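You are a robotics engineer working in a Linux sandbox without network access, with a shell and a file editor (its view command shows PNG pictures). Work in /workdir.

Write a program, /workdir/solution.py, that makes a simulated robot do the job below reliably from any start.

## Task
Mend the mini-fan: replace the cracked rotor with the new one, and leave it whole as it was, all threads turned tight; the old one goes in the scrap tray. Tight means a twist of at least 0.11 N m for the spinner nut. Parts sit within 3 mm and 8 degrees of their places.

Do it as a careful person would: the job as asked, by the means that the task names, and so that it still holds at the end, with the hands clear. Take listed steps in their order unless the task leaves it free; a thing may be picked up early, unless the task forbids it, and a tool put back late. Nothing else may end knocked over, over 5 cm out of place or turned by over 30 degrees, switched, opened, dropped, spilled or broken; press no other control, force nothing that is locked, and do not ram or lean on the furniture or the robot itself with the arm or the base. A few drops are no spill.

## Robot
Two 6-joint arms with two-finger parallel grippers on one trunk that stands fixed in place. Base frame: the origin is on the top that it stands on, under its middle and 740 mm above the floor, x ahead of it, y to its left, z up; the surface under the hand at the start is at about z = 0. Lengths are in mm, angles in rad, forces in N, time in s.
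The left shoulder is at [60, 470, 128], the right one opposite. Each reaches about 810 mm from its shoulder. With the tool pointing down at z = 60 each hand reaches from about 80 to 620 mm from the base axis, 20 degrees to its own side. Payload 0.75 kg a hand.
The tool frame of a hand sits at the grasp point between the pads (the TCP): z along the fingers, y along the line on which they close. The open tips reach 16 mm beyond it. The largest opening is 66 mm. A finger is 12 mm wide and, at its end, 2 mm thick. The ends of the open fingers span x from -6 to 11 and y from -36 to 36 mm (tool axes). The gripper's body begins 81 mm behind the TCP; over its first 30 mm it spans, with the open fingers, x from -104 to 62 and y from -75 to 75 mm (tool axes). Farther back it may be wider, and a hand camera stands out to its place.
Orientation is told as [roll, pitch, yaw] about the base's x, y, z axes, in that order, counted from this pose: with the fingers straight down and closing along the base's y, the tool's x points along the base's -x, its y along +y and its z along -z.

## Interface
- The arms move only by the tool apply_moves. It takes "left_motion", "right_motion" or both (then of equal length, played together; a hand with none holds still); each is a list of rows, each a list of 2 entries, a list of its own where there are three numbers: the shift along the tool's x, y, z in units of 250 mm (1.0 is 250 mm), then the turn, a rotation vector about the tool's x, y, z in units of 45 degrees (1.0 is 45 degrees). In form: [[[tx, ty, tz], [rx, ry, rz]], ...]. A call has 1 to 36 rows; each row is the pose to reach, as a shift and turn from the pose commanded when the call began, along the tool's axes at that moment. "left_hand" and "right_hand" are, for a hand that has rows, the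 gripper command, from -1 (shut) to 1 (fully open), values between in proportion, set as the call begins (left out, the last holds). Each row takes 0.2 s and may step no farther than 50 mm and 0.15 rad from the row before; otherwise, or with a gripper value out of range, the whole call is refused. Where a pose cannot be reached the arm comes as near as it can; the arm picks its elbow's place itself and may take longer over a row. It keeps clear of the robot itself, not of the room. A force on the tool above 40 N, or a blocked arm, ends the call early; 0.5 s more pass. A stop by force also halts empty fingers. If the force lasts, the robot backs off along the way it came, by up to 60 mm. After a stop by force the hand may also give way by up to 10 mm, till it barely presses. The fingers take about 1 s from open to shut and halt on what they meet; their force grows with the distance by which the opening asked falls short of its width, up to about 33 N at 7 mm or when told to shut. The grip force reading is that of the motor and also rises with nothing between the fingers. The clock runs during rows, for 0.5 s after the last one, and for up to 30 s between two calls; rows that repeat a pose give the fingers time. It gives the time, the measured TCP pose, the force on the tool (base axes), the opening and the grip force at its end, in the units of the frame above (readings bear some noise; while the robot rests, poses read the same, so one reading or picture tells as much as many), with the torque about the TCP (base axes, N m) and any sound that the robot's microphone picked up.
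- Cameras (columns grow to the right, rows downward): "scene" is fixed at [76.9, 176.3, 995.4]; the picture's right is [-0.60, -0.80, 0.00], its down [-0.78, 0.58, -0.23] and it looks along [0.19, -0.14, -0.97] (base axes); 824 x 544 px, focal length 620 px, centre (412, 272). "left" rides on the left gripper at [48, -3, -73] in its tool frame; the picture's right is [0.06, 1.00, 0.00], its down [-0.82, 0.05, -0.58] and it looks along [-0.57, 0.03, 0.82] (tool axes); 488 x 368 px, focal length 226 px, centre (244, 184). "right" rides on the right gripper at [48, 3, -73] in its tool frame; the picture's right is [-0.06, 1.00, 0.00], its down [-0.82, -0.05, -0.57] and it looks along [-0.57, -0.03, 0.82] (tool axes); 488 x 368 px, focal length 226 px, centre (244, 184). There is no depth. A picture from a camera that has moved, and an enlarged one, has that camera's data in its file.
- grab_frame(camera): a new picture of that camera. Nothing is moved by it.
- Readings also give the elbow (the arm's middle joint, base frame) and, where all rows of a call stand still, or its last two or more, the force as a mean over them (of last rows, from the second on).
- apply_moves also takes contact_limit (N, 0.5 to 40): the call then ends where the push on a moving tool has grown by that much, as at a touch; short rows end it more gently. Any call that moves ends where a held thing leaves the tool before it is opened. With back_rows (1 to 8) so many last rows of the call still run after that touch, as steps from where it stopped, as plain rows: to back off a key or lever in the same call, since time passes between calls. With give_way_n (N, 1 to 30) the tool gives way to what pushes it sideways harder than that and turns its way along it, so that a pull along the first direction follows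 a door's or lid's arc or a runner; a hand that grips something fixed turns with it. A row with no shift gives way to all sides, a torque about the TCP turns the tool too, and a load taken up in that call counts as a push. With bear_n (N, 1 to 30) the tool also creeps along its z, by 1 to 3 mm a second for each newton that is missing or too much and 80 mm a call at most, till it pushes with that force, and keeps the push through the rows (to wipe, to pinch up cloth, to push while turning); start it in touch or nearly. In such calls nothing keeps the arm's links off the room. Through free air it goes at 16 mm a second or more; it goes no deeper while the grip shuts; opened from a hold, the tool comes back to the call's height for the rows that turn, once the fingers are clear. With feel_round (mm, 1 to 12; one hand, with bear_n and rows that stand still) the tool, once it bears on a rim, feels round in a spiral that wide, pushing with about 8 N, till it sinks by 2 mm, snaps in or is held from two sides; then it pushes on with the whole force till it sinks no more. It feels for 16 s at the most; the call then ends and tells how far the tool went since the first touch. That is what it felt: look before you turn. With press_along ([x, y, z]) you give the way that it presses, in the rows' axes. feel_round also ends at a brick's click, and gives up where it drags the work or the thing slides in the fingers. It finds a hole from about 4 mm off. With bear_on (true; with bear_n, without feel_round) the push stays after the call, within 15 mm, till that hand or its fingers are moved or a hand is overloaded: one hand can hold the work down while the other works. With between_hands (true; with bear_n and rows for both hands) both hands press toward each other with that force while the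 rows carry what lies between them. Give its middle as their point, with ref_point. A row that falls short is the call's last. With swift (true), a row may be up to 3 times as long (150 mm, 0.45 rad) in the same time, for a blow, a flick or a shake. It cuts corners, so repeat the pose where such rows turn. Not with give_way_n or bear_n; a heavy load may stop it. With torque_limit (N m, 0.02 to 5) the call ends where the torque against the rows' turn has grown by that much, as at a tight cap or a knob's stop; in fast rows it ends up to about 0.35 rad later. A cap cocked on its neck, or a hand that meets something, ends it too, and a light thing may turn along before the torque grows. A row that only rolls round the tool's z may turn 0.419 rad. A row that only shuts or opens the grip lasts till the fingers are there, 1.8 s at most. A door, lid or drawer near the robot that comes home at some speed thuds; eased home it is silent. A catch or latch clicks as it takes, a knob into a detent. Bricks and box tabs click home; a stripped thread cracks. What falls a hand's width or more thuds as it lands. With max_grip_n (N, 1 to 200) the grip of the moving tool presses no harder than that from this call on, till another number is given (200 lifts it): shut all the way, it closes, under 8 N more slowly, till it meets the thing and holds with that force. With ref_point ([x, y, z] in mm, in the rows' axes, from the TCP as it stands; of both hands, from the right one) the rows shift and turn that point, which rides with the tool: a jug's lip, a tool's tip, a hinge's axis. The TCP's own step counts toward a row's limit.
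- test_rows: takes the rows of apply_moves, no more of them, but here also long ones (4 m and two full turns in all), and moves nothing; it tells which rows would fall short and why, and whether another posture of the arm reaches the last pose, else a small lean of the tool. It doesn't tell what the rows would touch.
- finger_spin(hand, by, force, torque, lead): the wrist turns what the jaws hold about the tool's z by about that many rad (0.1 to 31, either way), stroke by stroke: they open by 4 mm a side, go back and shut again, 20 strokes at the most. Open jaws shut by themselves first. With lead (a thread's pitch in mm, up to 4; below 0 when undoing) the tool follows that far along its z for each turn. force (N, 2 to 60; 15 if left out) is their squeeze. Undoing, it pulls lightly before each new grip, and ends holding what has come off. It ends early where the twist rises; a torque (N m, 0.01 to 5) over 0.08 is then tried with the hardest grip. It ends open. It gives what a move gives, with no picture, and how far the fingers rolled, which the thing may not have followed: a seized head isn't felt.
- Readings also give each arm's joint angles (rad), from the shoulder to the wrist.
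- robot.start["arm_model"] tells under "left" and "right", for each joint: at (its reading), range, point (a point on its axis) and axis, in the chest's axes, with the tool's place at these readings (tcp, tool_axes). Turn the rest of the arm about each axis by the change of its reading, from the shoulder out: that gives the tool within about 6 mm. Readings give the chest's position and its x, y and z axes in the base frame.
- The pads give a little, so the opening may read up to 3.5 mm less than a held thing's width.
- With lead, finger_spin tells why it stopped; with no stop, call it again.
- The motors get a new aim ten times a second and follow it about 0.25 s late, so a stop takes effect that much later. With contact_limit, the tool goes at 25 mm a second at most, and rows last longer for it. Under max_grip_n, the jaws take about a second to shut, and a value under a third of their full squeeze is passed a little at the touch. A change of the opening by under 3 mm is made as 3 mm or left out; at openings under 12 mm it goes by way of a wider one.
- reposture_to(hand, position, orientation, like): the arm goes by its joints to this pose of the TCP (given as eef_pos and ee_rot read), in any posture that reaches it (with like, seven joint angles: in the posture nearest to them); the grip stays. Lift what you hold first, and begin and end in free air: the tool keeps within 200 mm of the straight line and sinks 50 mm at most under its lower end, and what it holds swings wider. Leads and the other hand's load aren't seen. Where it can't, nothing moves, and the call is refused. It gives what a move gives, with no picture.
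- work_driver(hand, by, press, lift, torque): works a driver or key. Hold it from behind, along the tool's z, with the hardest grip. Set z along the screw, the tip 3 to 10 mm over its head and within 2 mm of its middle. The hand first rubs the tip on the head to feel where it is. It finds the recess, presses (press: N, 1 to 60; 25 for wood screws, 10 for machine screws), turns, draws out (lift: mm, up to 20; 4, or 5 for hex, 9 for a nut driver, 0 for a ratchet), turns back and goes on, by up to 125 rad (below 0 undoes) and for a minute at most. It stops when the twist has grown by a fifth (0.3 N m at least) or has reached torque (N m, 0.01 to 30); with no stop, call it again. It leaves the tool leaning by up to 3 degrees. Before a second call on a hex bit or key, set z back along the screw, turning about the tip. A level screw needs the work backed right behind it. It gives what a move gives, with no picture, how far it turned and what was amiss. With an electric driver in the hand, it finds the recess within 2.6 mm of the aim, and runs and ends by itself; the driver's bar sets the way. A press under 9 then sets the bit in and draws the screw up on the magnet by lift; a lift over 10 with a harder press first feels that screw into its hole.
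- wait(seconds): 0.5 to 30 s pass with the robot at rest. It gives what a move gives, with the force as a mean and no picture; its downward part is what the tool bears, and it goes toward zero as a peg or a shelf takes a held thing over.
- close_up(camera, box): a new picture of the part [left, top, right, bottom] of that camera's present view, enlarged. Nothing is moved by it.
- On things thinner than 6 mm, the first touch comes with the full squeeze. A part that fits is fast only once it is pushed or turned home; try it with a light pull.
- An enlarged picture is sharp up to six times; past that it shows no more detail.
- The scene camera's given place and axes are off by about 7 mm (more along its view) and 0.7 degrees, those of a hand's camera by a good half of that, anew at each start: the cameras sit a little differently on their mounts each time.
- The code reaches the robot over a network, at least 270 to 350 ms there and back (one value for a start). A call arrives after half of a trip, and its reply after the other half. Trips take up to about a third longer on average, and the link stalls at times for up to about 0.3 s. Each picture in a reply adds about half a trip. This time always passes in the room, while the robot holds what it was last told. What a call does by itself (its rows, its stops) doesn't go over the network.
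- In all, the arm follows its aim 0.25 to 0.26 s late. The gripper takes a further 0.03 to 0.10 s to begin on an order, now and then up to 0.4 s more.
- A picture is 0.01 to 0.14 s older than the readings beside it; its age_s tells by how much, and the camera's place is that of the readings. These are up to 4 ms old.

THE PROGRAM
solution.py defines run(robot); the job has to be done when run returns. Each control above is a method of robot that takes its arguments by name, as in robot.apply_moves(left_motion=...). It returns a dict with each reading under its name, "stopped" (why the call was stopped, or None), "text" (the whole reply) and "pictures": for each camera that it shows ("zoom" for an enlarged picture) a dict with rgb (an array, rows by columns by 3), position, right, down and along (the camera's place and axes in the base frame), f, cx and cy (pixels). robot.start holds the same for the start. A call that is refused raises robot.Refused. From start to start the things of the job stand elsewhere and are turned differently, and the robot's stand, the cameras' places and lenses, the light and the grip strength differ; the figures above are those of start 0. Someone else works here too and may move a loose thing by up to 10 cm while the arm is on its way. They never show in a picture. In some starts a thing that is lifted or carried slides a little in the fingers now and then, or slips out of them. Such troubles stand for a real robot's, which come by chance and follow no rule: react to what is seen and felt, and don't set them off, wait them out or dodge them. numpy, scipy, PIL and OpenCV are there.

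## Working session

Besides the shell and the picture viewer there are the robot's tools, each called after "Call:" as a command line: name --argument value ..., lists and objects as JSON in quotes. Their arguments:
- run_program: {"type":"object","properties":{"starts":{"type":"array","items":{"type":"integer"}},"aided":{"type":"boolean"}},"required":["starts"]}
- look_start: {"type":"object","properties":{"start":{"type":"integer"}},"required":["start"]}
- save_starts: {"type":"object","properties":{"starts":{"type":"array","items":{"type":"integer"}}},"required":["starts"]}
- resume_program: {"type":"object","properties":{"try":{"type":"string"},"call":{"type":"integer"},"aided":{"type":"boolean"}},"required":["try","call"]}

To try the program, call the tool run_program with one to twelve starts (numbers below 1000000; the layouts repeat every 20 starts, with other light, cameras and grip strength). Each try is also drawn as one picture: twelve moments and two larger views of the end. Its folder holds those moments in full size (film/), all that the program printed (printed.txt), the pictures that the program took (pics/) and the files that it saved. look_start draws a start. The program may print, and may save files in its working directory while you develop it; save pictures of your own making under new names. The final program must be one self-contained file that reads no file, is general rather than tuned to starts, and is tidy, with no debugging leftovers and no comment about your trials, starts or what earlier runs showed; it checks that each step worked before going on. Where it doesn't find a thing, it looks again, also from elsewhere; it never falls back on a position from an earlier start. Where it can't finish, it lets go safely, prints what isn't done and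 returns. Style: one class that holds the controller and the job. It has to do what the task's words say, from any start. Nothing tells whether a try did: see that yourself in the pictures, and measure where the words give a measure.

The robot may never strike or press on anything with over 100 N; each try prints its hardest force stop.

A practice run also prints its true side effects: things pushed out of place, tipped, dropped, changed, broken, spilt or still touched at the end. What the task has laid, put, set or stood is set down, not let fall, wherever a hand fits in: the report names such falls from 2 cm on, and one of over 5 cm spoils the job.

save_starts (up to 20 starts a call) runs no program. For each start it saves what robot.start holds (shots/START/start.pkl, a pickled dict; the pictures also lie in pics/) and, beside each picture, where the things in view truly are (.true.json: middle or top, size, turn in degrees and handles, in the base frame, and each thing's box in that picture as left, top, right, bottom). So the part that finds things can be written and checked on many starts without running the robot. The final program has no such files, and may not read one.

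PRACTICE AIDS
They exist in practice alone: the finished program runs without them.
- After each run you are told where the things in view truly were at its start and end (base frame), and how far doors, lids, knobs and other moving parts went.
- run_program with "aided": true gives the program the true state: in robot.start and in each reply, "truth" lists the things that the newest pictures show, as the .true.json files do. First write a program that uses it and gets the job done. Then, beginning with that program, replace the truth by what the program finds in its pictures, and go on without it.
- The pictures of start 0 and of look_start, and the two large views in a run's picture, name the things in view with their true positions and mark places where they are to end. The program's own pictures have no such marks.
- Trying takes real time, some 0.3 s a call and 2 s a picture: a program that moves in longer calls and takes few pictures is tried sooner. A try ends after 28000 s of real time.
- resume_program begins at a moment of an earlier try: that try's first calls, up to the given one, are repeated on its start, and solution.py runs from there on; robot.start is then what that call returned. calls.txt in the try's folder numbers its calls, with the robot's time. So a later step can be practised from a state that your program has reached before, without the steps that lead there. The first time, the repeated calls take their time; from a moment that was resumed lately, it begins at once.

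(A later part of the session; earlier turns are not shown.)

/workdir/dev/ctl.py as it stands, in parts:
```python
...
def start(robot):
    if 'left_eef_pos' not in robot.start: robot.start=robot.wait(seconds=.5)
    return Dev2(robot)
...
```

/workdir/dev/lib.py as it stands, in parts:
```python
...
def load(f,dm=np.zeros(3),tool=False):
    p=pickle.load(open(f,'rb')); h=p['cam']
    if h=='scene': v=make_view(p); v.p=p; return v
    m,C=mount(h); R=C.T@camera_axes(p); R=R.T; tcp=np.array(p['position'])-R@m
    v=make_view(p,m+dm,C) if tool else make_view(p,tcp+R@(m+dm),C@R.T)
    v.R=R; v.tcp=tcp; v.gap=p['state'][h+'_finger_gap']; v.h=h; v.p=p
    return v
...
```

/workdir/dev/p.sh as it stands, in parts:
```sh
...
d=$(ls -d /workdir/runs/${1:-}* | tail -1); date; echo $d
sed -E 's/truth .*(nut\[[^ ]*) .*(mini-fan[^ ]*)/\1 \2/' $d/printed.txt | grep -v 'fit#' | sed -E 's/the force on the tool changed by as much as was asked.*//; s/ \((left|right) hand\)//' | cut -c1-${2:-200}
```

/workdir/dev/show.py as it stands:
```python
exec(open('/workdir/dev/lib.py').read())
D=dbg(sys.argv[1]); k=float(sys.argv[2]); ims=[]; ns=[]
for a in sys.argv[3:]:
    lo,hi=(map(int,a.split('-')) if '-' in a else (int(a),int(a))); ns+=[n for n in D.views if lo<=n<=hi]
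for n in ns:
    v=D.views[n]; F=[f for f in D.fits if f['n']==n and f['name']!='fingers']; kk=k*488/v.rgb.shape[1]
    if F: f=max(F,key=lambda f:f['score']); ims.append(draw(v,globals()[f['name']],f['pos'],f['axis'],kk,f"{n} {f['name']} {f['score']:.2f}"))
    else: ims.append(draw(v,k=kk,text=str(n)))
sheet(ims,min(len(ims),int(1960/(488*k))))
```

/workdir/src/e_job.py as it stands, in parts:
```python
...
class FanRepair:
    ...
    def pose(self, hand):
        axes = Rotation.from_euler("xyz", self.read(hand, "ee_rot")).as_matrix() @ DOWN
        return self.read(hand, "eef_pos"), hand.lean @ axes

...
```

Call:
run_program --starts '[1,4,16,18]' --aided true

```text
start 1: the program ran to its end; ended at 647 s after 353 calls; force stops 0; side effects: none; picture: runs/030_start1/film.png
truly, at the start (base frame, mm): new rotor middle [382.0, 305.0, 20.0], turned 161.0 degrees; brass collar middle [355.0, 40.0, 92.0], turned -90.0 degrees; spinner nut middle [355.0, 40.0, 104.0], turned -90.0 degrees; fan guard middle [355.0, 40.0, 110.0], turned -90.0 degrees; cracked rotor middle [358.0, 40.0, 76.0], turned -90.0 degrees; scrap tray top [355.0, -225.0, 12.0], turned -90.0 degrees; mini-fan middle [355.0, 40.0, 57.0], turned -90.0 degrees; brown project board middle [355.0, 30.0, 11.0], turned -90.0 degrees; scrap tray middle [355.0, -225.0, 22.0], turned -90.0 degrees; leaflet middle [615.0, 30.0, 133.0], turned -90.0 degrees
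truly, at the end (base frame, mm): new rotor middle [354.0, 33.0, 76.0], turned 161.0 degrees; spinner nut middle [354.0, 36.0, 104.0], turned 179.0 degrees; fan guard middle [354.0, 36.0, 110.0], turned -89.0 degrees; cracked rotor middle [136.0, -32.0, 12.0], turned -72.0 degrees; scrap tray top [356.0, -224.0, 12.0], turned -90.0 degrees; scrap tray middle [356.0, -224.0, 22.0], turned -90.0 degrees; mini-fan middle [354.0, 36.0, 57.0], turned -86.0 degrees; brown project board middle [356.0, 31.0, 11.0], turned -90.0 degrees; teal t-shirt middle [358.0, 623.0, 44.0], its own corners (two of the hem, then the upper outer ends) [[350.0, 717.0, 4.0], [377.0, 613.0, 2.0], [229.0, 704.0, 12.0], [417.0, 692.0, 1.0]], the middle of its top edge [326.0, 513.0, 4.0], 12% lying open
or:1036
scrap_old_rotor: the scrap tray isn't in sight
337 l move<back_off<recover p=[128.7 294.1 202.5] e=[0.  0.1 0.1] q6=1.18 F=[-0.1 -1.1 -0.8] Mz=0.0 gap=65.7   
338 r move<back_off<recover p=[ 336.7 -222.5  175.4] e=[-0.  -0.2 -0.3] q6=0.73 F=[ 0.1  0.6 -2.6] Mz=0.02 gap=35.4   
==== scrap_old_rotor from call 338 t=620.0
339 r move<reach<travel p=[ 337.  -221.6  129.4] e=[ 1.3  0.6 -0.6] q6=0.74 F=[ 0.4 -0.2  1.4] Mz=0.01 gap=35.4   
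     truth new[354,33,76]y161t0 nut[354,36,104]y179t0 guard[354,36,110]y-89t0 cra[343,-225,109]y-74t3 mini-fan[354,36,57]y-86t0
     truth new[354,33,76]y161t0 nut[354,36,104]y179t0 guard[354,36,110]y-89t0 cra[343,-225,109]y-74t3 mini-fan[354,36,57]y-86t0
!!!!  the scrap tray isn't in sight @ scrap_old_rotor:1036
scrap_old_rotor: the scrap tray isn't in sight
342 l move<back_off<recover p=[128.7 294.2 202.6] e=[0.  0.1 0. ] q6=1.18 F=[ 0.4 -0.4  0.3] Mz=0.04 gap=65.7   
343 r move<back_off<recover p=[ 335.9 -221.8  174. ] e=[-0.3 -0.1  0.5] q6=0.74 F=[-0.4  0.2 -3. ] Mz=-0.02 gap=35.4   
344 r move<reach<travel p=[130.6 -32.4  88.7] e=[ 1.3 -2.4 -1.8] q6=1.43 F=[-0.7 -4.8 -0.6] Mz=-0.01 gap=35.4   
345 r move<reach<travel p=[129.9 -28.9  61.7] e=[0.6 1.1 0. ] q6=1.41 F=[0.6 0.8 1.4] Mz=-0.01 gap=35.4   
     truth new[354,33,76]y161t0 nut[354,36,104]y179t0 guard[354,36,110]y-89t0 cra[138,-31,42]y-73t3 mini-fan[354,36,57]y-86t0
     fit#346 HUB s=0.82/138 pos=[129.6 -28.9  53.5] d=[ 1.1  0.1 -0.5] ax=[-0.3  0.3] tool=[ 0.3 -0.2  8.1] lean=[-0.1  0. ]
347 r move<touch_down<park p=[128.6 -30.2  50.7] e=[ 0.3 -0.2 -1.5] q6=1.41 F=[1.6 0.  1.3] Mz=0.0 gap=35.4 {'contact_limit': 8}  
348 r move<touch_down<park p=[128.7 -29.4  32.6] e=[ 0.4  0.6 16.4] q6=1.41 F=[-0.3  0.2  0.6] Mz=0.0 gap=35.3 {'contact_limit': 4} stopped in row 10 (right hand): the force on the tool changed by as much as was asked; the commanded pose now  
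349 r move<release<park p=[129.  -29.9  32.8] e=[ 0.3 -0.5  0.2] q6=1.41 F=[ 0.3 -1.8 -0.3] Mz=-0.01 gap=50.3   
350 r move<reach<release p=[128.9 -28.3  60.3] e=[0.  1.6 0. ] q6=1.41 F=[ 1.4 -0.3 -2.7] Mz=-0.01 gap=50.3   
351 l move<reach<travel p=[129.  291.3 196. ] e=[-1.   1.3 -4. ] q6=1.18 F=[-1.4  2.7 -3.5] Mz=0.05 gap=65.7   
352 r move<reach<travel p=[128.9 -27.6  74.8] e=[0.  0.3 0.8] q6=1.41 F=[-0.8  1.2 -1.9] Mz=-0.02 gap=50.3   
353 r move<reach<travel p=[ 131.8 -291.5  202.8] e=[ 1.8 -1.5  2.8] q6=1.18 F=[0.5 2.2 0.9] Mz=0.01 gap=50.3   
Not done: scrap old rotor, clear hands
calls 353 t 646.6

start 4: the program ran to its end; ended at 624 s after 368 calls; force stops 0; side effects: none; picture: runs/030_start4/film.png
truly, at the start (base frame, mm): new rotor middle [400.0, 211.0, 20.0], turned -84.0 degrees; brass collar middle [355.0, -10.0, 92.0], turned -90.0 degrees; spinner nut middle [355.0, -10.0, 104.0], turned -90.0 degrees; fan guard middle [355.0, -10.0, 110.0], turned -90.0 degrees; cracked rotor middle [358.0, -10.0, 76.0], turned -90.0 degrees; scrap tray top [355.0, -275.0, 12.0], turned -90.0 degrees; mini-fan middle [355.0, -10.0, 57.0], turned -90.0 degrees; scrap tray middle [355.0, -275.0, 22.0], turned -90.0 degrees; brown project board middle [355.0, -20.0, 11.0], turned -90.0 degrees; leaflet middle [615.0, -20.0, 133.0], turned -90.0 degrees
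truly, at the end (base frame, mm): new rotor middle [139.0, 33.0, 12.0], turned -84.0 degrees; brass collar middle [370.0, -10.0, 92.0], turned -108.0 degrees; spinner nut middle [370.0, -10.0, 105.0], turned 136.0 degrees; fan guard middle [120.0, -224.0, 21.0], turned -91.0 degrees; cracked rotor middle [373.0, -11.0, 76.0], turned -108.0 degrees; scrap tray top [356.0, -276.0, 12.0], turned -90.0 degrees; scrap tray middle [356.0, -276.0, 22.0], turned -90.0 degrees; teal t-shirt middle [358.0, 573.0, 44.0], its own corners (two of the hem, then the upper outer ends) [[350.0, 667.0, 4.0], [377.0, 563.0, 2.0], [229.0, 654.0, 12.0], [417.0, 642.0, 1.0]], the middle of its top edge [326.0, 463.0, 4.0], 12% lying open; mini-fan middle [370.0, -10.0, 57.0], turned -90.0 degrees; brown project board middle [357.0, -20.0, 11.0], turned -90.0 degrees
2.6 -27.  120. ] q6=3.06 F=[-3.2 12.3  5.2] Mz=0.1 gap=27.0   {'right hand out of reach, approached as far as the arm can': 'row 2 (row 2: joint 6 at its end (1 is at the shoulder); short by 1.0 mm and 0.192 rad)'}
356 r roll<wind_to<wind_back p=[376.6 -31.3 118.7] q6=3.06 F=[-2.5  9.6  6.7] Mz=0.1 gap=40.3   {'right hand out of reach, approached as far as the arm can': 'row 2 (row 2: joint 6 at its end (1 is at the shoulder); short by 1.0 mm and 0.401 rad)'}
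357 r roll<wind_to<stroke p=[373.1 -28.6 120.4] q6=3.05 F=[-6.1  8.8  3.1] Mz=0.16 gap=25.7   {'right hand out of reach, approached as far as the arm can': 'row 2 (row 2: joint 6 at its end (1 is at the shoulder); short by 1.0 mm and 0.192 rad)'}
358 r roll<wind_to<wind_back p=[378.1 -33.1 119.5] q6=3.05 F=[-2.4  8.3  6.9] Mz=0.14 gap=40.0   {'right hand out of reach, approached as far as the arm can': 'row 2 (row 2: joint 6 at its end (1 is at the shoulder); short by 1.0 mm and 0.401 rad)'}
359 r roll<wind_to<stroke p=[392.4 -44.5 121.2] q6=3.06 F=[ 0.9  1.7 -0.1] Mz=0.04 gap=0.0   {'right hand out of reach, approached as far as the arm can': 'row 2 (row 2: joint 6 at its end (1 is at the shoulder); short by 1.0 mm and 0.192 rad)'}
!!!!  the nut left the fingers @ remove_nut:980 stroke:908 wind_to:897 roll:537 send:447
remove_nut: the nut left the fingers
360 r move<back_off<recover p=[392.8 -44.8 121.1] e=[ 0.4 -0.3 -0.1] q6=3.06 F=[0.  1.  0.2] Mz=0.03 gap=12.1   
361 r move<back_off<recover p=[397.2 -51.1 163.2] e=[ 1.  -2.1 -2.6] q6=3.06 F=[-3.7 -5.  -1.5] Mz=0.0 gap=12.1   
362 l set_gap<ease_hold<recover p=[381.3  83.3  95. ] q6=-2.05 F=[0.8 2.  0.4] Mz=0.14 gap=29.8   
363 l set_gap<ease_hold<recover p=[381.2  83.1  95.3] q6=-2.06 F=[3.  1.8 0.3] Mz=0.06 gap=21.4   
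364 r move<reach<travel p=[ 127.9 -290.7  205.4] e=[-2.1 -0.7  5.4] q6=1.22 F=[1.9 3.1 0.9] Mz=0.01 gap=12.1   
365 l set_gap<let_fan_go<clear_hands p=[380.6  82.6  95.3] q6=-2.06 F=[ 1.4  1.5 -0.4] Mz=0.04 gap=44.6   
366 l move<reach<let_fan_go p=[379.  134.2 129.6] e=[-0.1  0.5  2.8] q6=-2.00 F=[ 4.  -1.9 -2. ] Mz=0.09 gap=44.6   
367 l move<reach<let_fan_go p=[378.7 193.3 225.6] e=[-1.9  0.7  0.3] q6=-1.73 F=[-0.5  0.4 -2.5] Mz=0.09 gap=44.6   
368 l move<reach<travel p=[129.7 288.8 198.8] e=[-0.3 -1.2 -1.2] q6=1.22 F=[ 0.5  1.9 -2. ] Mz=-0.02 gap=44.6   
Not done: remove nut, remove collar, remove old rotor, fit new rotor, fit collar, fit nut, tighten nut, fit guard, clear hands, scrap old rotor, clear hands
calls 368 t 623.8

start 16: the program ran to its end; ended at 610 s after 395 calls; force stops 0; side effects: fan nut is still touched; picture: runs/030_start16/film.png
truly, at the start (base frame, mm): new rotor middle [363.0, 233.0, 20.0], turned 60.0 degrees; brass collar middle [355.0, -60.0, 92.0], turned -90.0 degrees; spinner nut middle [355.0, -60.0, 104.0], turned -90.0 degrees; fan guard middle [355.0, -60.0, 110.0], turned -90.0 degrees; cracked rotor middle [358.0, -60.0, 76.0], turned -90.0 degrees; scrap tray top [355.0, -325.0, 12.0], turned -90.0 degrees; mini-fan middle [355.0, -60.0, 57.0], turned -90.0 degrees; brown project board middle [355.0, -70.0, 11.0], turned -90.0 degrees; scrap tray middle [355.0, -325.0, 22.0], turned -90.0 degrees; leaflet middle [622.0, -76.0, 133.0], turned -90.0 degrees
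truly, at the end (base frame, mm): new rotor middle [124.0, 27.0, 12.0], turned 60.0 degrees; spinner nut middle [397.0, -74.0, 112.0], turned 73.0 degrees; fan guard middle [121.0, -254.0, 21.0], turned -91.0 degrees; cracked rotor middle [397.0, -73.0, 83.0], turned -68.0 degrees; mini-fan middle [390.0, -73.0, 65.0], turned -64.0 degrees; brown project board middle [357.0, -70.0, 11.0], turned -90.0 degrees; leaflet middle [622.0, -76.0, 133.0], turned -90.0 degrees; scrap tray middle [357.0, -326.0, 22.0], turned -90.0 degrees
Mz=0.13 gap=41.5   {'right hand out of reach, approached as far as the arm can': 'row 2 (row 2: joint 6 at its end (1 is at the shoulder); short by 1.0 mm and 0.401 rad)'}
388 r roll<wind_to<stroke p=[380.8 -73.9 119.1] q6=3.05 F=[-10.3  11.1   6.3] Mz=0.19 gap=29.1   {'right hand out of reach, approached as far as the arm can': 'row 2 (row 2: joint 6 at its end (1 is at the shoulder); short by 1.0 mm and 0.192 rad)'}
389 r roll<wind_to<wind_back p=[385.  -78.5 118.5] q6=3.05 F=[-7.3 11.4  6.7] Mz=0.14 gap=41.2   {'right hand out of reach, approached as far as the arm can': 'row 2 (row 2: joint 6 at its end (1 is at the shoulder); short by 1.0 mm and 0.401 rad)'}
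390 r roll<wind_to<stroke p=[394.2 -87.2 121.9] q6=3.05 F=[-1.6 -0.2  0.9] Mz=-0.02 gap=26.4  stopped in row 2 (left hand): the held thing left the tool; the commanded pose is now the measured one {'right hand out of reach, approached as far as the arm can': 'row 2 (row 2: joint 6 at its end (1 is at the shoulder); short by 1.0 mm and 0.192 rad)'}
391 r roll<wind_to<face_nut p=[394.1 -87.7 121.5] q6=3.05 F=[-2.4 -1.4 -3.3] Mz=0.0 gap=42.2   {'right hand out of reach, approached as far as the arm can': 'row 2 (row 2: joint 6 at its end (1 is at the shoulder); short by 1.0 mm and 0.384 rad)'}
     truth new[124,27,12]y60t0 collar[396,-74,99]y-68t9 nut[398,-74,112]y73t9 guard[121,-254,21]y-91t0 cra[397,-73,83]y-68t9 mini-fan[390,-73,65]y-64t9
     fit#392 RIM s=0.59/88 pos=[375.8 -67.4 101.2] d=[ 2.3 -6.   6. ] ax=[-1.4  1.6] tool=[  1.9 -21.2  24.7] lean=[  1.9 -12.1]
     truth new[124,27,12]y60t0 nut[398,-74,112]y73t9 guard[121,-254,21]y-91t0 cra[397,-73,83]y-68t9 mini-fan[390,-73,65]y-64t9
     fit#393 NUT s=0.00/0 pos=[375.3 -66.8 119. ] d=[0. 0. 0.] ax=[0. 0.] tool=[  2.4 -24.7   8.2] lean=[  1.9 -12.1]
     fit#393 NUT s=0.00/0 pos=[372.2 -53.4 119. ] d=[0. 0. 0.] ax=[0. 0.] tool=[ 10.2 -35.8  10.8] lean=[  1.9 -12.1]
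     fit#393 NUT s=0.00/0 pos=[369.6 -57.5 119. ] d=[0. 0. 0.] ax=[0. 0.] tool=[  5.4 -34.9  10.5] lean=[  1.9 -12.1]
!!!!  the nut isn't on the shaft @ remove_nut:978 face_nut:915 measure_on_fan:879
remove_nut: the nut isn't on the shaft
recover: apply_moves was refused: row 1 steps farther than a row can; nothing moved
clear_hands: apply_moves was refused: row 1 steps farther than a row can; nothing moved
Not done: remove nut, remove collar, remove old rotor, fit new rotor, fit collar, fit nut, tighten nut, fit guard, clear hands, scrap old rotor, clear hands
calls 395 t 608.4

start 18: the program ran to its end; ended at 577 s after 320 calls; force stops 0; side effects: none; picture: runs/030_start18/film.png
truly, at the start (base frame, mm): new rotor middle [511.0, 439.0, 18.0], turned -16.0 degrees; brass collar middle [355.0, 140.0, 92.0], turned -90.0 degrees; spinner nut middle [355.0, 140.0, 104.0], turned -90.0 degrees; fan guard middle [355.0, 140.0, 110.0], turned -90.0 degrees; cracked rotor middle [358.0, 140.0, 76.0], turned -90.0 degrees; scrap tray top [355.0, -125.0, 12.0], turned -90.0 degrees; scrap tray middle [355.0, -125.0, 22.0], turned -90.0 degrees; mini-fan middle [355.0, 140.0, 57.0], turned -90.0 degrees; brown project board middle [355.0, 130.0, 11.0], turned -90.0 degrees; leaflet middle [615.0, 130.0, 133.0], turned -90.0 degrees
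truly, at the end (base frame, mm): new rotor middle [361.0, 139.0, 76.0], turned -79.0 degrees; fan guard middle [358.0, 138.0, 110.0], turned -89.0 degrees; cracked rotor middle [356.0, -116.0, 24.0], turned -90.0 degrees; scrap tray top [356.0, -123.0, 12.0], turned -90.0 degrees; mini-fan middle [358.0, 138.0, 57.0], turned -92.0 degrees; brown project board middle [356.0, 132.0, 11.0], turned -90.0 degrees; scrap tray middle [356.0, -123.0, 22.0], turned -90.0 degrees
9,-37,12]y-90t0 mini-fan[358,138,57]y-92t0
     fit#303 HUB s=0.87/184 pos=[128.5 -38.1  21.4] d=[-1.9  0.3 -1.4] ax=[-2.6  0.9] tool=[ 3.6 -1.  23.7] lean=[2.4 0.9]
304 r move<straddle<grasp p=[130.9 -38.6  28.9] e=[ 1.2 -0.6 -1.1] q6=1.46 F=[-0.1  0.8  1.7] Mz=0.04 gap=54.0   
305 r move<straddle<grasp p=[128.6 -38.6  29. ] e=[-1.1 -0.6 -1. ] q6=1.46 F=[-0.4 -4.7  0.7] Mz=-0.01 gap=54.0   
306 r set_gap<shut_on<grasp p=[128.6 -38.4  29.3] q6=1.46 F=[ 0.1 -3.2 -0.3] Mz=-0.02 gap=36.7   
307 r move<reach<travel p=[127.8 -39.9  88.7] e=[-0.8 -1.5 -1.8] q6=1.46 F=[-0.7  0.2 -1.9] Mz=0.02 gap=36.7   
308 r move<reach<travel p=[ 354.7 -124.3  129.3] e=[ 0.7  1.9 -0.7] q6=0.85 F=[-2.9 -4.  -1.3] Mz=0.0 gap=36.7   
     truth new[361,139,76]y-79t0 guard[358,138,110]y-89t0 cra[355,-123,112]y-89t4 mini-fan[358,138,57]y-92t0
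     truth new[361,139,76]y-79t0 guard[358,138,110]y-89t0 cra[355,-123,112]y-89t4 mini-fan[358,138,57]y-92t0
311 r move<reach<travel p=[ 354.4 -115.4   75.7] e=[0.  1.  1.8] q6=0.88 F=[-0.3  1.2  1.4] Mz=-0.02 gap=36.7   
     truth new[361,139,76]y-79t0 guard[358,138,110]y-89t0 cra[355,-115,58]y-90t3 mini-fan[358,138,57]y-92t0
     fit#312 HUB s=0.86/148 pos=[ 353.4 -115.5   68.3] d=[-0.6 -0.1  0.5] ax=[-0.1 -0.1] tool=[ 0.9 -0.2  7.1] lean=[ 0.  -0.3]
313 r move<touch_down<scrap_old_rotor p=[ 355.8 -116.1   63.5] e=[0.8 0.2 0.1] q6=0.88 F=[0.5 0.8 0.8] Mz=-0.05 gap=36.7 {'contact_limit': 8}  
314 r move<touch_down<scrap_old_rotor p=[ 356.  -117.1   41.9] e=[ 1.  -0.8 14.5] q6=0.88 F=[-1.4 -0.8  1.7] Mz=0.0 gap=36.7 {'contact_limit': 4} stopped in row 12 (right hand): the force on the tool changed by as much as was asked; the commanded pose now  
315 r move<release<scrap_old_rotor p=[ 355.2 -118.5   42.5] e=[-0.8 -1.4  0.6] q6=0.88 F=[-2.1 -3.  -1.5] Mz=-0.04 gap=49.9   
316 r move<reach<release p=[ 355.9 -118.6   69.6] e=[ 0.6 -0.4 -0.4] q6=0.88 F=[ 0.2 -0.2 -3.3] Mz=0.0 gap=49.9   
317 r move<reach<travel p=[ 353.4 -116.5  131.9] e=[-0.6 -0.1  1.9] q6=0.88 F=[ 0.5  0.3 -2.8] Mz=-0.02 gap=49.9   
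     truth new[361,139,76]y-79t0 guard[358,138,110]y-89t0 cra[356,-116,24]y-90t0 mini-fan[358,138,57]y-92t0
==== clear_hands from call 318 t=571.6
319 l move<reach<travel p=[130.7 289.4 195.7] e=[ 0.7 -0.6 -4.3] q6=1.13 F=[-1.4  1.7 -1.7] Mz=0.01 gap=53.8   
320 r move<reach<travel p=[ 128.4 -291.   203.1] e=[-1.6 -1.   3.1] q6=1.22 F=[0.9 3.1 0.7] Mz=0.01 gap=49.9   
The fan is mended, and the cracked rotor lies in the scrap tray.
calls 320 t 577.3
```

```bash
cd /workdir && cat > dev/s.sh <<'E'
#!/bin/bash
# s.sh runprefix : steps and troubles of each start
for d in /workdir/runs/$1*; do echo "## $(basename $d): $(grep -E '^====' $d/printed.txt | sed -E 's/==== ([a-z_]+) from call ([0-9]+) t=([0-9]+).*/\1@\2/' | tr '\n' ' ')"
grep -E '^!!!!|Traceback|^Not done|^The fan|Error|left the tool|feel_round|^(recover|clear_hands|set_down_all):' $d/printed.txt | sed -E 's/; the commanded.*//' | cut -c1-${2:-200}; done
E
chmod +x dev/s.sh; dev/s.sh 030; sed -n '/==== remove_nut/,$p' runs/030_start4/printed.txt | grep -v -E 'truth|fit#' | head -14 | cut -c1-250; python3 - <<'E'
import pickle,numpy as np
s=pickle.load(open('/workdir/shots/4/start.pkl','rb'))
for h in ('left','right'): print(h,s['arm_model'][h]['range'],s['arm_model'][h]['axis'][-1])
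E
```

```text
## 030_start1: survey@0 pass_new_rotor@12 steady_fan@12 remove_guard@19 remove_nut@38 remove_collar@105 remove_collar@118 remove_old_rotor@133 fit_new_rotor@152 fit_collar@174 fit_nut@198 tighten_nut@265 fit_guard@282 clear_hands@310 scrap_old_rotor@316 scrap_old_rotor@328 scrap_old_rotor@333 scrap_old_rotor@338 
!!!!  the fingers didn't close on the collar @ remove_collar:1005 lift_off:1000 grasp:760 shut_on:754
215 l enter_shaft<fit_nut p=[354.6  40.2 119.6] q6=0.95 F=[ 1.2 -3.3  7. ] Mz=0.01 gap=28.3 {'bear_n': 8, 'feel_round': 4} stopped in row 2 (left hand): it sank and bears again, or is held from two si
!!!!  the scrap tray isn't in sight @ scrap_old_rotor:1036
!!!!  the scrap tray isn't in sight @ scrap_old_rotor:1036
!!!!  the scrap tray isn't in sight @ scrap_old_rotor:1036
!!!!  the scrap tray isn't in sight @ scrap_old_rotor:1036
Not done: scrap old rotor, clear hands
## 030_start16: survey@0 pass_new_rotor@13 steady_fan@32 remove_guard@42 remove_nut@61 remove_nut@163 remove_nut@257 remove_nut@324 
!!!!  the nut left the fingers @ remove_nut:980 stroke:908 wind_to:897 roll:537 send:447
!!!!  the nut left the fingers @ remove_nut:980 stroke:908 wind_to:897 roll:537 send:447
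!!!!  the nut left the fingers @ remove_nut:980 stroke:908 wind_to:897 roll:537 send:447
390 r roll<wind_to<stroke p=[394.2 -87.2 121.9] q6=3.05 F=[-1.6 -0.2  0.9] Mz=-0.02 gap=26.4  stopped in row 2 (left hand): the held thing left the tool
!!!!  the nut isn't on the shaft @ remove_nut:978 face_nut:915 measure_on_fan:879
recover: apply_moves was refused: row 1 steps farther than a row can; nothing moved
clear_hands: apply_moves was refused: row 1 steps farther than a row can; nothing moved
Not done: remove nut, remove collar, remove old rotor, fit new rotor, fit collar, fit nut, tighten nut, fit guard, clear hands, scrap old rotor, clear hands
## 030_start18: survey@0 pass_new_rotor@12 steady_fan@12 remove_guard@20 remove_nut@37 remove_nut@99 remove_collar@111 remove_old_rotor@127 fit_new_rotor@143 fit_collar@172 fit_nut@195 tighten_nut@253 fit_guard@269 clear_hands@294 scrap_old_rotor@299 clear_hands@318 
 95 l move<reach<travel p=[234.5 251.7  55.4] e=[-0.2 -0.3 -2.6] q6=0.80 F=[0.2 0.  1.5] Mz=-0.01 gap=0.0  stopped in row 6 (left hand): the held thing left the tool
!!!!  the nut left the fingers @ remove_nut:994 park:818 touch_down:805 travel:521 reach:489 move:471 send:447
The fan is mended, and the cracked rotor lies in the scrap tray.
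## 030_start4: survey@0 pass_new_rotor@12 steady_fan@33 remove_guard@46 remove_nut@69 remove_nut@141 remove_nut@220 remove_nut@302 
!!!!  the nut left the fingers @ remove_nut:980 stroke:908 wind_to:897 roll:537 send:447
!!!!  the nut left the fingers @ remove_nut:980 stroke:908 wind_to:897 roll:537 send:447
282 r roll<wind_to<stroke p=[392.8 -44.6 114.4] q6=3.06 F=[-1.4 -0.6  0.1] Mz=0.02 gap=0.0  stopped in row 2 (left hand): the held thing left the tool
!!!!  the nut left the fingers @ remove_nut:980 stroke:908 wind_to:897 roll:537 send:447
!!!!  the nut left the fingers @ remove_nut:980 stroke:908 wind_to:897 roll:537 send:447
Not done: remove nut, remove collar, remove old rotor, fit new rotor, fit collar, fit nut, tighten nut, fit guard, clear hands, scrap old rotor, clear hands
==== remove_nut from call 69 t=130.5
 70 r move<reach<travel p=[ 124.7 -221.   141.9] e=[ 1.4 -0.3  1.1] q6=1.28 F=[ 0.7  1.  -2.2] Mz=-0.02 gap=52.4   
 71 r move<reach<travel p=[355.1  -5.5 130.9] e=[ 1.3  2.2 -6.9] q6=0.99 F=[-5.1 -6.8 -2.6] Mz=0.0 gap=44.3   
 74 r roll<wind_to<face_nut p=[356.1  -6.5 129.2] q6=1.24 F=[1.5 2.2 1.3] Mz=0.05 gap=41.2   
 77 r move<straddle<face_nut p=[349.1  -7.6 108.7] e=[-1.3 -0.5 -7.6] q6=1.01 F=[5.1 7.4 0.2] Mz=0.0 gap=41.2   
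 78 r move<straddle<face_nut p=[350.6  -5.4 117.2] e=[0.2 1.7 0.9] q6=1.00 F=[ 5.   7.4 -0.2] Mz=-0.03 gap=41.2   
 79 r move<straddle<face_nut p=[351.3  -9.2 113.9] e=[ 0.9 -2.1 -2.4] q6=1.00 F=[4.1 7.9 0.4] Mz=0.02 gap=41.2   
 80 r move<straddle<face_nut p=[350.9  -7.9 118.3] e=[ 0.5 -0.8  2. ] q6=1.00 F=[ 4.2  5.5 -0.2] Mz=0.01 gap=41.2   
 81 r settle<face_nut<remove_nut p=[351.2  -8.  118.5] q6=1.00 F=[ 1.1  1.8 -0.4] Mz=-0.04 gap=41.2   
 82 r roll<wind_to<wind_back p=[352.5  -9.3 116.6] q6=3.05 F=[-0.4 -1.2 -2. ] Mz=0.02 gap=38.4   {'right hand out of reach, approached as far as the arm can': 'row 7 (row 7: joint 6 at its end (1 is at the shoulder); short by 1.0 mm and 0.175 rad)'}
 83 r roll<wind_to<stroke p=[350.3  -8.1 116.9] q6=3.05 F=[-0.2  2.6  0. ] Mz=-0.01 gap=28.8   {'right hand out of reach, approached as far as the arm can': 'row 2 (row 2: joint 6 at its end (1 is at the shoulder); short by 1.0 mm and 0.192 rad)'}
 84 r roll<wind_to<wind_back p=[353.   -9.8 117.2] q6=3.06 F=[-2.4 -2.7 -1.7] Mz=0.01 gap=38.8   {'right hand out of reach, approached as far as the arm can': 'row 2 (row 2: joint 6 at its end (1 is at the shoulder); short by 1.0 mm and 0.401 rad)'}
 85 r roll<wind_to<stroke p=[350.6  -8.4 117.6] q6=3.06 F=[-2.3  0.1 -0.2] Mz=-0.01 gap=28.8   {'right hand out of reach, approached as far as the arm can': 'row 2 (row 2: joint 6 at its end (1 is at the shoulder); short by 1.0 mm and 0.192 rad)'}
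 86 r roll<wind_to<wind_back p=[354.3 -10.3 116.8] q6=3.06 F=[ 2.2  4.5 -0.2] Mz=0.01 gap=38.8   {'right hand out of reach, approached as far as the arm can': 'row 2 (row 2: joint 6 at its end (1 is at the shoulder); short by 1.0 mm and 0.401 rad)'}
left [[-3.05433, 3.05433], [-1.81514, 1.22173], [0.0, 0.0], [0.03491, 3.10669], [-3.05433, 3.05433], [-1.8326, 2.19911], [-3.05433, 3.05433]] [0.0086, -0.0105, 0.9999]
right [[-3.05433, 3.05433], [-1.81514, 1.22173], [0.0, 0.0], [0.03491, 3.10669], [-3.05433, 3.05433], [-1.8326, 2.19911], [-3.05433, 3.05433]] [-0.0073, -0.0081, -0.9999]
```

```bash
cd /workdir && cat > dev/l.sh <<'E'
#!/bin/bash
# l.sh run lo hi [things-regex] : log lines between calls
d=$(ls -d /workdir/runs/$1 | tail -1)
python3 - "$d" "$2" "$3" "${4:-nut|mini-fan}" <<'P'
import sys,re
d,lo,hi,pat=sys.argv[1],int(sys.argv[2]),int(sys.argv[3]),sys.argv[4]
n=0;last=''
for l in open(d+'/printed.txt'):
    l=l.rstrip(); m=re.match(r'\s*(\d+) [lr] ',l) or re.match(r'\s*fit#(\d+)',l)
    if m: n=int(m.group(1))
    if not lo<=n<=hi: continue
    if l.startswith('     truth'):
        l='     T '+' '.join(w for w in l.split()[1:] if re.match(pat,w))
        if l==last: continue
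        last=l
    l=re.sub(r'the force on the tool changed by as much as was asked.*','touch',l); l=re.sub(r'; the commanded pose.*?one','',l); l=re.sub(r' \((left|right) hand\)','',l); l=re.sub(r' +',' ',l)
    print(l[:230])
P
E
chmod +x dev/l.sh; dev/l.sh 030_start1 105 126 'collar|cra|mini'; dev/l.sh 030_start18 88 111 'nut'
```

```text
105 l move<reach<release p=[234.8 150.9 56.3] e=[-0.4 0.3 -0.3] q6=1.05 F=[-0.1 0.6 -2.8] Mz=0.04 gap=42.3
==== remove_collar from call 105 t=208.9
106 l move<reach<travel p=[234.5 150.4 133.8] e=[-0.3 -0.5 0.8] q6=1.06 F=[-1.1 0.4 -2.7] Mz=-0.02 gap=42.3
107 l move<reach<travel p=[353.6 42.2 130.8] e=[-1. -0.6 -2.2] q6=0.96 F=[-5. 6.5 -1.7] Mz=0.01 gap=39.3
 T collar[353,39,92]y-87t0 cra[356,39,76]y-87t0 mini-fan[353,40,57]y-86t0
 fit#108 RIM s=1.00/144 pos=[353.5 42. 92.5] d=[-1.1 -0.8 0.1] ax=[0.1 0.1] tool=[ 0.2 -0. 38.6] lean=[0.1 0.4]
 fit#109 COLLAR s=0.91/108 pos=[354. 41.9 95. ] d=[ 0.4 -0.2 -0.2] ax=[ 0.1 -0.1] tool=[-0.1 -0.2 36.1] lean=[0. 0.2]
110 l move<straddle<grasp p=[354.8 39.2 106.7] e=[-0.7 -2.7 1.7] q6=0.95 F=[-1.1 -0.6 1.5] Mz=0.02 gap=39.3
111 l move<straddle<grasp p=[355.3 40.7 102.8] e=[-0.2 -1.2 -2.2] q6=0.96 F=[ 3.9 -6.7 1.4] Mz=-0.02 gap=39.2
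112 l move<straddle<grasp p=[355.2 42.5 102.9] e=[-0.3 0.6 -2.1] q6=0.96 F=[ 2.8 -4.5 -0.5] Mz=0.0 gap=39.3
113 l move<straddle<grasp p=[353.6 42.8 102.3] e=[-1.9 0.9 -2.7] q6=0.95 F=[ 4.5 -7.3 0. ] Mz=0.03 gap=39.3
114 l set_gap<shut_on<grasp p=[353.4 42.9 102.5] q6=0.95 F=[ 3.6 -6.5 -0.3] Mz=0.02 gap=35.1
!!!! the fingers didn't close on the collar @ remove_collar:1005 lift_off:1000 grasp:760 shut_on:754
remove_collar: the fingers didn't close on the collar
115 l move<back_off<recover p=[353.3 42.9 102.4] e=[-0.1 0. -0.1] q6=0.95 F=[-0.2 -1.3 1. ] Mz=-0.01 gap=47.0
116 l move<back_off<recover p=[353. 44.5 143.2] e=[-1. 1.8 -4.2] q6=0.96 F=[-0.6 0.7 -3.4] Mz=-0.01 gap=47.0
117 r set_gap<ease_hold<recover p=[369.1 -57.1 82.8] q6=-2.07 F=[-0.4 0.8 -0.4] Mz=-0.07 gap=30.4
118 r set_gap<ease_hold<recover p=[369. -57.2 82.7] q6=-2.07 F=[ 0.9 -1.1 -1. ] Mz=-0.13 gap=21.4
==== remove_collar from call 118 t=229.5
119 l move<reach<travel p=[354.7 41.6 134.4] e=[ 1.1 -0.5 1.3] q6=0.96 F=[ 4.3 -8.3 0.7] Mz=-0.04 gap=40.0
 T collar[353,40,92]y-70t0 cra[356,41,76]y-73t0 mini-fan[353,40,57]y-86t0
 fit#120 RIM s=1.00/147 pos=[353.7 42.2 92.4] d=[ 0.1 0.1 -0.1] ax=[-0. -0.] tool=[ 1.8 0.6 42.1] lean=[-0.6 -0. ]
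 fit#121 COLLAR s=0.90/107 pos=[354.4 42.4 94.8] d=[ 0.7 0.2 -0.1] ax=[0.1 0.2] tool=[ 1. 0.8 39.7] lean=[-0.6 0.2]
122 l move<straddle<grasp p=[355.5 41.2 108.8] e=[-0.4 -1.2 4. ] q6=0.95 F=[-0.6 0.1 1.1] Mz=0.01 gap=40.0
123 l move<straddle<grasp p=[356.7 42.9 105.9] e=[0.8 0.5 1.1] q6=0.96 F=[ 0.8 -1.3 2. ] Mz=0.02 gap=40.0
124 l set_gap<shut_on<grasp p=[356.9 43.1 104.4] q6=0.96 F=[-2.5 1.6 2.8] Mz=0.01 gap=23.1
125 l move<reach<lift_off p=[356.7 43.9 131.9] e=[-0.2 0.8 -4.5] q6=0.97 F=[-0.9 1.1 -3.1] Mz=-0.01 gap=23.1
126 l move<reach<travel p=[356.8 44.5 133.3] e=[ 0.1 0.6 -1.7] q6=0.97 F=[-1. 0.4 -2.9] Mz=-0.05 gap=23.1
 88 l set_gap<shut_on<remove_nut p=[354.6 144.1 121.7] q6=2.96 F=[-0.9 1.5 0.9] Mz=0.0 gap=28.8
 89 l move<remove_nut p=[353.7 145. 125.4] e=[-0.9 0.9 -2.3] q6=2.96 F=[ 0.2 -0.3 -2.4] Mz=0.03 gap=28.8
 T nut[355,141,114]y173t0
 fit#90 RIM s=0.99/154 pos=[355.5 143.4 93.1] d=[ 2. -1.5 -0.2] ax=[-0.1 0.4] tool=[ 1.1 -0.2 32.5] lean=[-0.2 -0.2]
 T nut[355,141,115]y173t0
 fit#91 NUT s=0.92/76 pos=[354.7 144.2 119.5] d=[-0.7 0.6 -0.9] ax=[ 0.1 -0. ] tool=[ 0. -0. 6.3] lean=[-0.1 -0.2]
 92 l move<reach<remove_nut p=[354.2 143.9 143. ] e=[-0.4 -0.2 -0.7] q6=2.98 F=[-0.7 0.8 -2.5] Mz=-0.01 gap=28.8
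 93 l roll<wind_to<remove_nut p=[354.3 144.3 145.2] q6=0.85 F=[ 0.2 -0.6 -2.9] Mz=0.01 gap=28.8
 94 l move<reach<travel p=[235.7 250.6 143.6] e=[ 1. -1.4 5.4] q6=0.81 F=[ 2.5 -2.2 0.2] Mz=0.03 gap=28.8
 95 l move<reach<travel p=[234.5 251.7 55.4] e=[-0.2 -0.3 -2.6] q6=0.80 F=[0.2 0. 1.5] Mz=-0.01 gap=0.0 stopped in row 6: the held thing left the tool
!!!! the nut left the fingers @ remove_nut:994 park:818 touch_down:805 travel:521 reach:489 move:471 send:447
remove_nut: the nut left the fingers
 96 l move<back_off<recover p=[234.4 251.8 55.2] e=[-0.1 0.1 -0.2] q6=0.80 F=[-0.9 1.2 -0.8] Mz=0.03 gap=12.1
 97 l move<back_off<recover p=[233.7 251.8 101.9] e=[-1.1 0.1 1.7] q6=0.81 F=[ 0.3 -0.1 -2.7] Mz=0.05 gap=12.1
 98 r set_gap<ease_hold<recover p=[344.4 51.9 71.1] q6=-1.84 F=[ 0.3 -0.2 0.4] Mz=0.04 gap=30.4
 99 r set_gap<ease_hold<recover p=[344.6 52.1 71.3] q6=-1.84 F=[-2.3 -2.1 -0.2] Mz=-0.08 gap=21.4
==== remove_nut from call 99 t=190.6
100 l move<reach<travel p=[236.1 250.7 86.8] e=[ 1.6 -1. -1.2] q6=0.83 F=[1.2 0.1 1.9] Mz=0.02 gap=65.7
 T nut[237,247,16]y47t0
 fit#101 NUT s=0.98/87 pos=[233.9 251.1 22.1] d=[-0.1 -0. 0.1] ax=[-1.1 -0.4] tool=[ 2.3 0.7 64.6] lean=[ 1. -0.3]
102 l move<reach<travel p=[234.1 251.5 47. ] e=[0.7 0.5 0.9] q6=0.85 F=[ 0.8 -0.5 1.8] Mz=0.0 gap=45.7
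 fit#103 NUT s=0.99/94 pos=[234.9 252. 21. ] d=[ 1. 0.9 -1.1] ax=[-0.6 -1. ] tool=[-0.3 0.7 25.9] lean=[-0.6 -0.6]
104 l move<straddle<grasp p=[234.9 252.2 26.8] e=[ 0.1 0.3 -0.7] q6=0.81 F=[ 0.1 -0.2 2. ] Mz=-0.02 gap=45.7
105 l set_gap<shut_on<grasp p=[234.9 251.7 25.3] q6=0.81 F=[ 0.4 -0.1 6.6] Mz=0.0 gap=28.8
106 l move<reach<travel p=[233.8 251.8 57.3] e=[-2.3 -0.2 1. ] q6=0.81 F=[ 0.9 -0.7 -3.2] Mz=0.0 gap=28.8
 T nut[236,248,48]y48t1
 fit#107 NUT s=0.96/79 pos=[234.9 251.5 53. ] d=[ 1.2 -0.2 -0. ] ax=[-0.5 0.3] tool=[-0.8 0. 4.7] lean=[ 0.6 -0.2]
108 l move<touch_down<park p=[237. 250.7 46.4] e=[ 2.1 -1.5 0.1] q6=0.78 F=[ 0.3 -0.4 1.7] Mz=-0.04 gap=28.8 {'contact_limit': 8}
109 l move<touch_down<park p=[236.6 251.4 25.6] e=[ 1.7 -0.8 15.3] q6=0.79 F=[ 1.2 -0.4 1.9] Mz=0.02 gap=28.8 {'contact_limit': 4} stopped in row 11: touch
110 l move<release<park p=[236.4 251.7 26. ] e=[-0.2 0.3 0.4] q6=0.79 F=[-1.3 1.7 -0.4] Mz=0.03 gap=41.8
111 l move<reach<release p=[236.9 250.4 57.4] e=[ 0.2 -1.4 1.9] q6=0.79 F=[ 0.3 -0.9 -2.5] Mz=0.01 gap=41.8
==== remove_collar from call 111 t=208.3
```

```bash
cd /workdir && dev/l.sh 030_start1 316 328 'cra'; python3 dev/show.py 030_start1 1.3 324-326; cat dev/lib.py | head -60
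```

```text
316 r move<reach<travel p=[ 131.4 -289.6 199.3] e=[ 1.4 0.4 -0.7] q6=1.21 F=[-1.1 -1.3 -1.8] Mz=0.02 gap=44.4
==== scrap_old_rotor from call 316 t=586.6
317 r move<reach<travel p=[130.3 -31.5 83.3] e=[-0.1 -1.7 -4.6] q6=1.42 F=[-0.1 -5.1 0.2] Mz=0.02 gap=65.9
 T cra[129,-34,12]y-73t0
 fit#318 HUB s=0.80/170 pos=[118.8 -30.5 24.5] d=[-0.5 -0.6 2.6] ax=[ 4. -0.9] tool=[11.6 1.6 58.6] lean=[-4.1 -1.7]
319 r move<reach<travel p=[123.2 -29.8 47.9] e=[ 1.2 1.1 -0.4] q6=1.36 F=[0.1 0.5 1.5] Mz=-0.04 gap=54.0
 fit#320 HUB s=0.91/193 pos=[121. -31.3 24.6] d=[ 2.1 -0.8 0.2] ax=[ 2.3 -1.7] tool=[ 0.4 -2. 23.5] lean=[ 1.6 -1. ]
321 r move<straddle<grasp p=[122.5 -32.7 32.5] e=[-0.3 -1.1 -0.6] q6=1.38 F=[-0.2 1.3 2. ] Mz=-0.02 gap=54.0
322 r set_gap<shut_on<grasp p=[122.6 -32.8 32.2] q6=1.38 F=[ 0.3 -0.1 9.6] Mz=-0.04 gap=35.4
323 r move<reach<travel p=[122. -34.6 88.4] e=[-0.6 -1.8 -2.1] q6=1.39 F=[ 0.8 -0.6 -2.1] Mz=-0.03 gap=35.4
324 r move<reach<travel p=[ 334.5 -221.1 129.4] e=[-1.2 1.1 -0.6] q6=0.72 F=[-3.3 -2.3 0.3] Mz=0.01 gap=35.4
 T cra[340,-224,109]y-73t3
!!!! the scrap tray isn't in sight @ scrap_old_rotor:1036
scrap_old_rotor: the scrap tray isn't in sight
327 l move<back_off<recover p=[128.7 293.7 201.5] e=[-0.2 0.1 0.1] q6=1.18 F=[-0.6 -0.8 -1.4] Mz=-0.01 gap=65.7
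328 r move<back_off<recover p=[ 336.4 -222.1 175.1] e=[ 1.1 -0.9 0.4] q6=0.71 F=[ 0.6 0.5 -2.6] Mz=-0.02 gap=35.4
==== scrap_old_rotor from call 328 t=607.4
import pickle,glob,sys,json
for _f in('a_head','b_models','c_vision'): exec(compile(open(f'/workdir/src/{_f}.py').read(),_f,'exec'))
np.set_printoptions(precision=2,suppress=True,linewidth=200)
def mount(h):
    s=SIDE[h]; return np.array([47.7,-2.8*s,-73.35]),Rotation.from_matrix([[.06*s,.998,0],[-.817,.049*s,-.575],[-.574,.0345*s,.818]]).as_matrix()
def load(f,dm=np.zeros(3),tool=False):
    p=pickle.load(open(f,'rb')); h=p['cam']
    if h=='scene': v=make_view(p); v.p=p; return v
    m,C=mount(h); R=C.T@camera_axes(p); R=R.T; tcp=np.array(p['position'])-R@m
    v=make_view(p,m+dm,C) if tool else make_view(p,tcp+R@(m+dm),C@R.T)
    v.R=R; v.tcp=tcp; v.gap=p['state'][h+'_finger_gap']; v.h=h; v.p=p
    return v
def truth(v,name):
    t=v.p['truth']; t=t['things'] if isinstance(t,dict) else t
    for x in t:
        if x['name']==name and 'centre' in x: return x
def runs(pat): return sorted(glob.glob('/workdir/runs/'+pat),key=lambda x:(x.split('/')[-1][:3],int(x.split('start')[-1])))
def draw(v,model=None,pos=None,axes=None,k=1.0,text=''):
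    g=min(2.2,235/np.percentile(v.rgb,99.5))
    im=cv2.resize(np.clip(v.rgb*g,0,255).astype(np.uint8),None,fx=k,fy=k,interpolation=cv2.INTER_CUBIC)
    fr=cv2.resize(v.free,im.shape[1::-1]); cv2.drawContours(im,cv2.findContours(fr,cv2.RETR_LIST,cv2.CHAIN_APPROX_SIMPLE)[0],-1,(0,200,255),1)
    if model is not None:
        if np.ndim(axes)==1: axes=swing(UP,axes)
        e=find_edges(v,model,pos,axes,1)
        if e:
            ok=((np.abs(e.offset)<1.1)&(e.weight>0)).any(1)
            for (u,x),o in zip((e.pixels+0.5)*k,ok): cv2.circle(im,(int(u),int(x)),1,(0,255,0) if o else (255,0,255),-1)
    cv2.putText(im,text,(4,14),0,0.5,(255,255,0),1)
    return im
def sheet(ims,cols,f='/tmp/v.png'):
    h=max(i.shape[0] for i in ims); w=max(i.shape[1] for i in ims)
    W=np.zeros((h*((len(ims)+cols-1)//cols),w*cols,3),np.uint8)
    for k,i in enumerate(ims): W[(k//cols)*h:(k//cols)*h+i.shape[0],(k%cols)*w:(k%cols)*w+i.shape[1]]=i
    cv2.imwrite(f,W[...,::-1])
import functools,os
@functools.lru_cache(None)
def shift(d,h):
    f=f'{d}/p_{h}_f66.pkl'
    if not os.path.exists(f): f=f'/workdir/runs/014_start3/p_col0z.pkl' if h=='left' else '/workdir/runs/007_start3/p_side_h0.pkl'
    v=load(f,tool=True); F=fit([v],finger_outline(v.gap),np.zeros(3),np.eye(3),6,0.003); return -F.pos
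def L(d,tag,tool=False):
    if not d.startswith('/'): d='/workdir/runs/'+d
    f=f'{d}/p_{tag}.pkl'; h=pickle.load(open(f,'rb'))['cam']
    if h=='scene': return load(f)
    v=load(f,shift(d,h),tool)
    for b in finger_blocks(v.gap): hide(v,b if tool else v.tcp+b@v.R.T)
    return v
def heat(items,rs,zs):
    """items: (view,pos,axis). returns maps [near,far,all] x [edge,wire]"""
    a=np.linspace(0,2*np.pi,120,endpoint=False); n=np.c_[np.cos(a),np.sin(a),0*a]
    H=np.zeros((3,2,len(zs),len(rs))); C=np.zeros((3,len(zs),len(rs)))
    for v,pos,axis in items:
        R=swing(UP,axis); N=n@R.T; lum=v.rgb.mean()+15
        for iz,z in enumerate(zs):
            P=pos+z*axis+rs[:,None,None]*N[None]; uv=project(v,P); t=unit(project(v,P+.1*np.cross(axis,N))-uv); ac=np.stack([t[...,1],-t[...,0]],-1)
            ok=sample(v.free,uv)>0; f=np.sum(N*unit(v.position-P),-1)
            g=np.sqrt(((sample(v.rgb,uv+ac*.7)-sample(v.rgb,uv-ac*.7))**2).mean(-1))/lum
            w=max(1,round(.9*v.f/np.linalg.norm(pos-v.position)+.5)); wr=(2*sample(v.rgb,uv)-sample(v.rgb,uv+ac*w)-sample(v.rgb,uv-ac*w)).mean(-1)/lum
            for k,m in enumerate((ok&(f>.05),ok&(f<-.05),ok)):
                H[k,0,iz]+=(np.tanh(g/.15)*m).sum(1); H[k,1,iz]+=(np.tanh(wr/.3)*m).sum(1); C[k,iz]+=m.sum(1)Traceback (most recent call last):
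  File "/workdir/dev/show.py", line 9, in <module>
    sheet(ims,min(len(ims),int(1960/(488*k))))
    ~~~~~^^^^^^^^^^^^^^^^^^^^^^^^^^^^^^^^^^^^^
  File "<string>", line 31, in sheet
ValueError: max() iterable argument is empty
```

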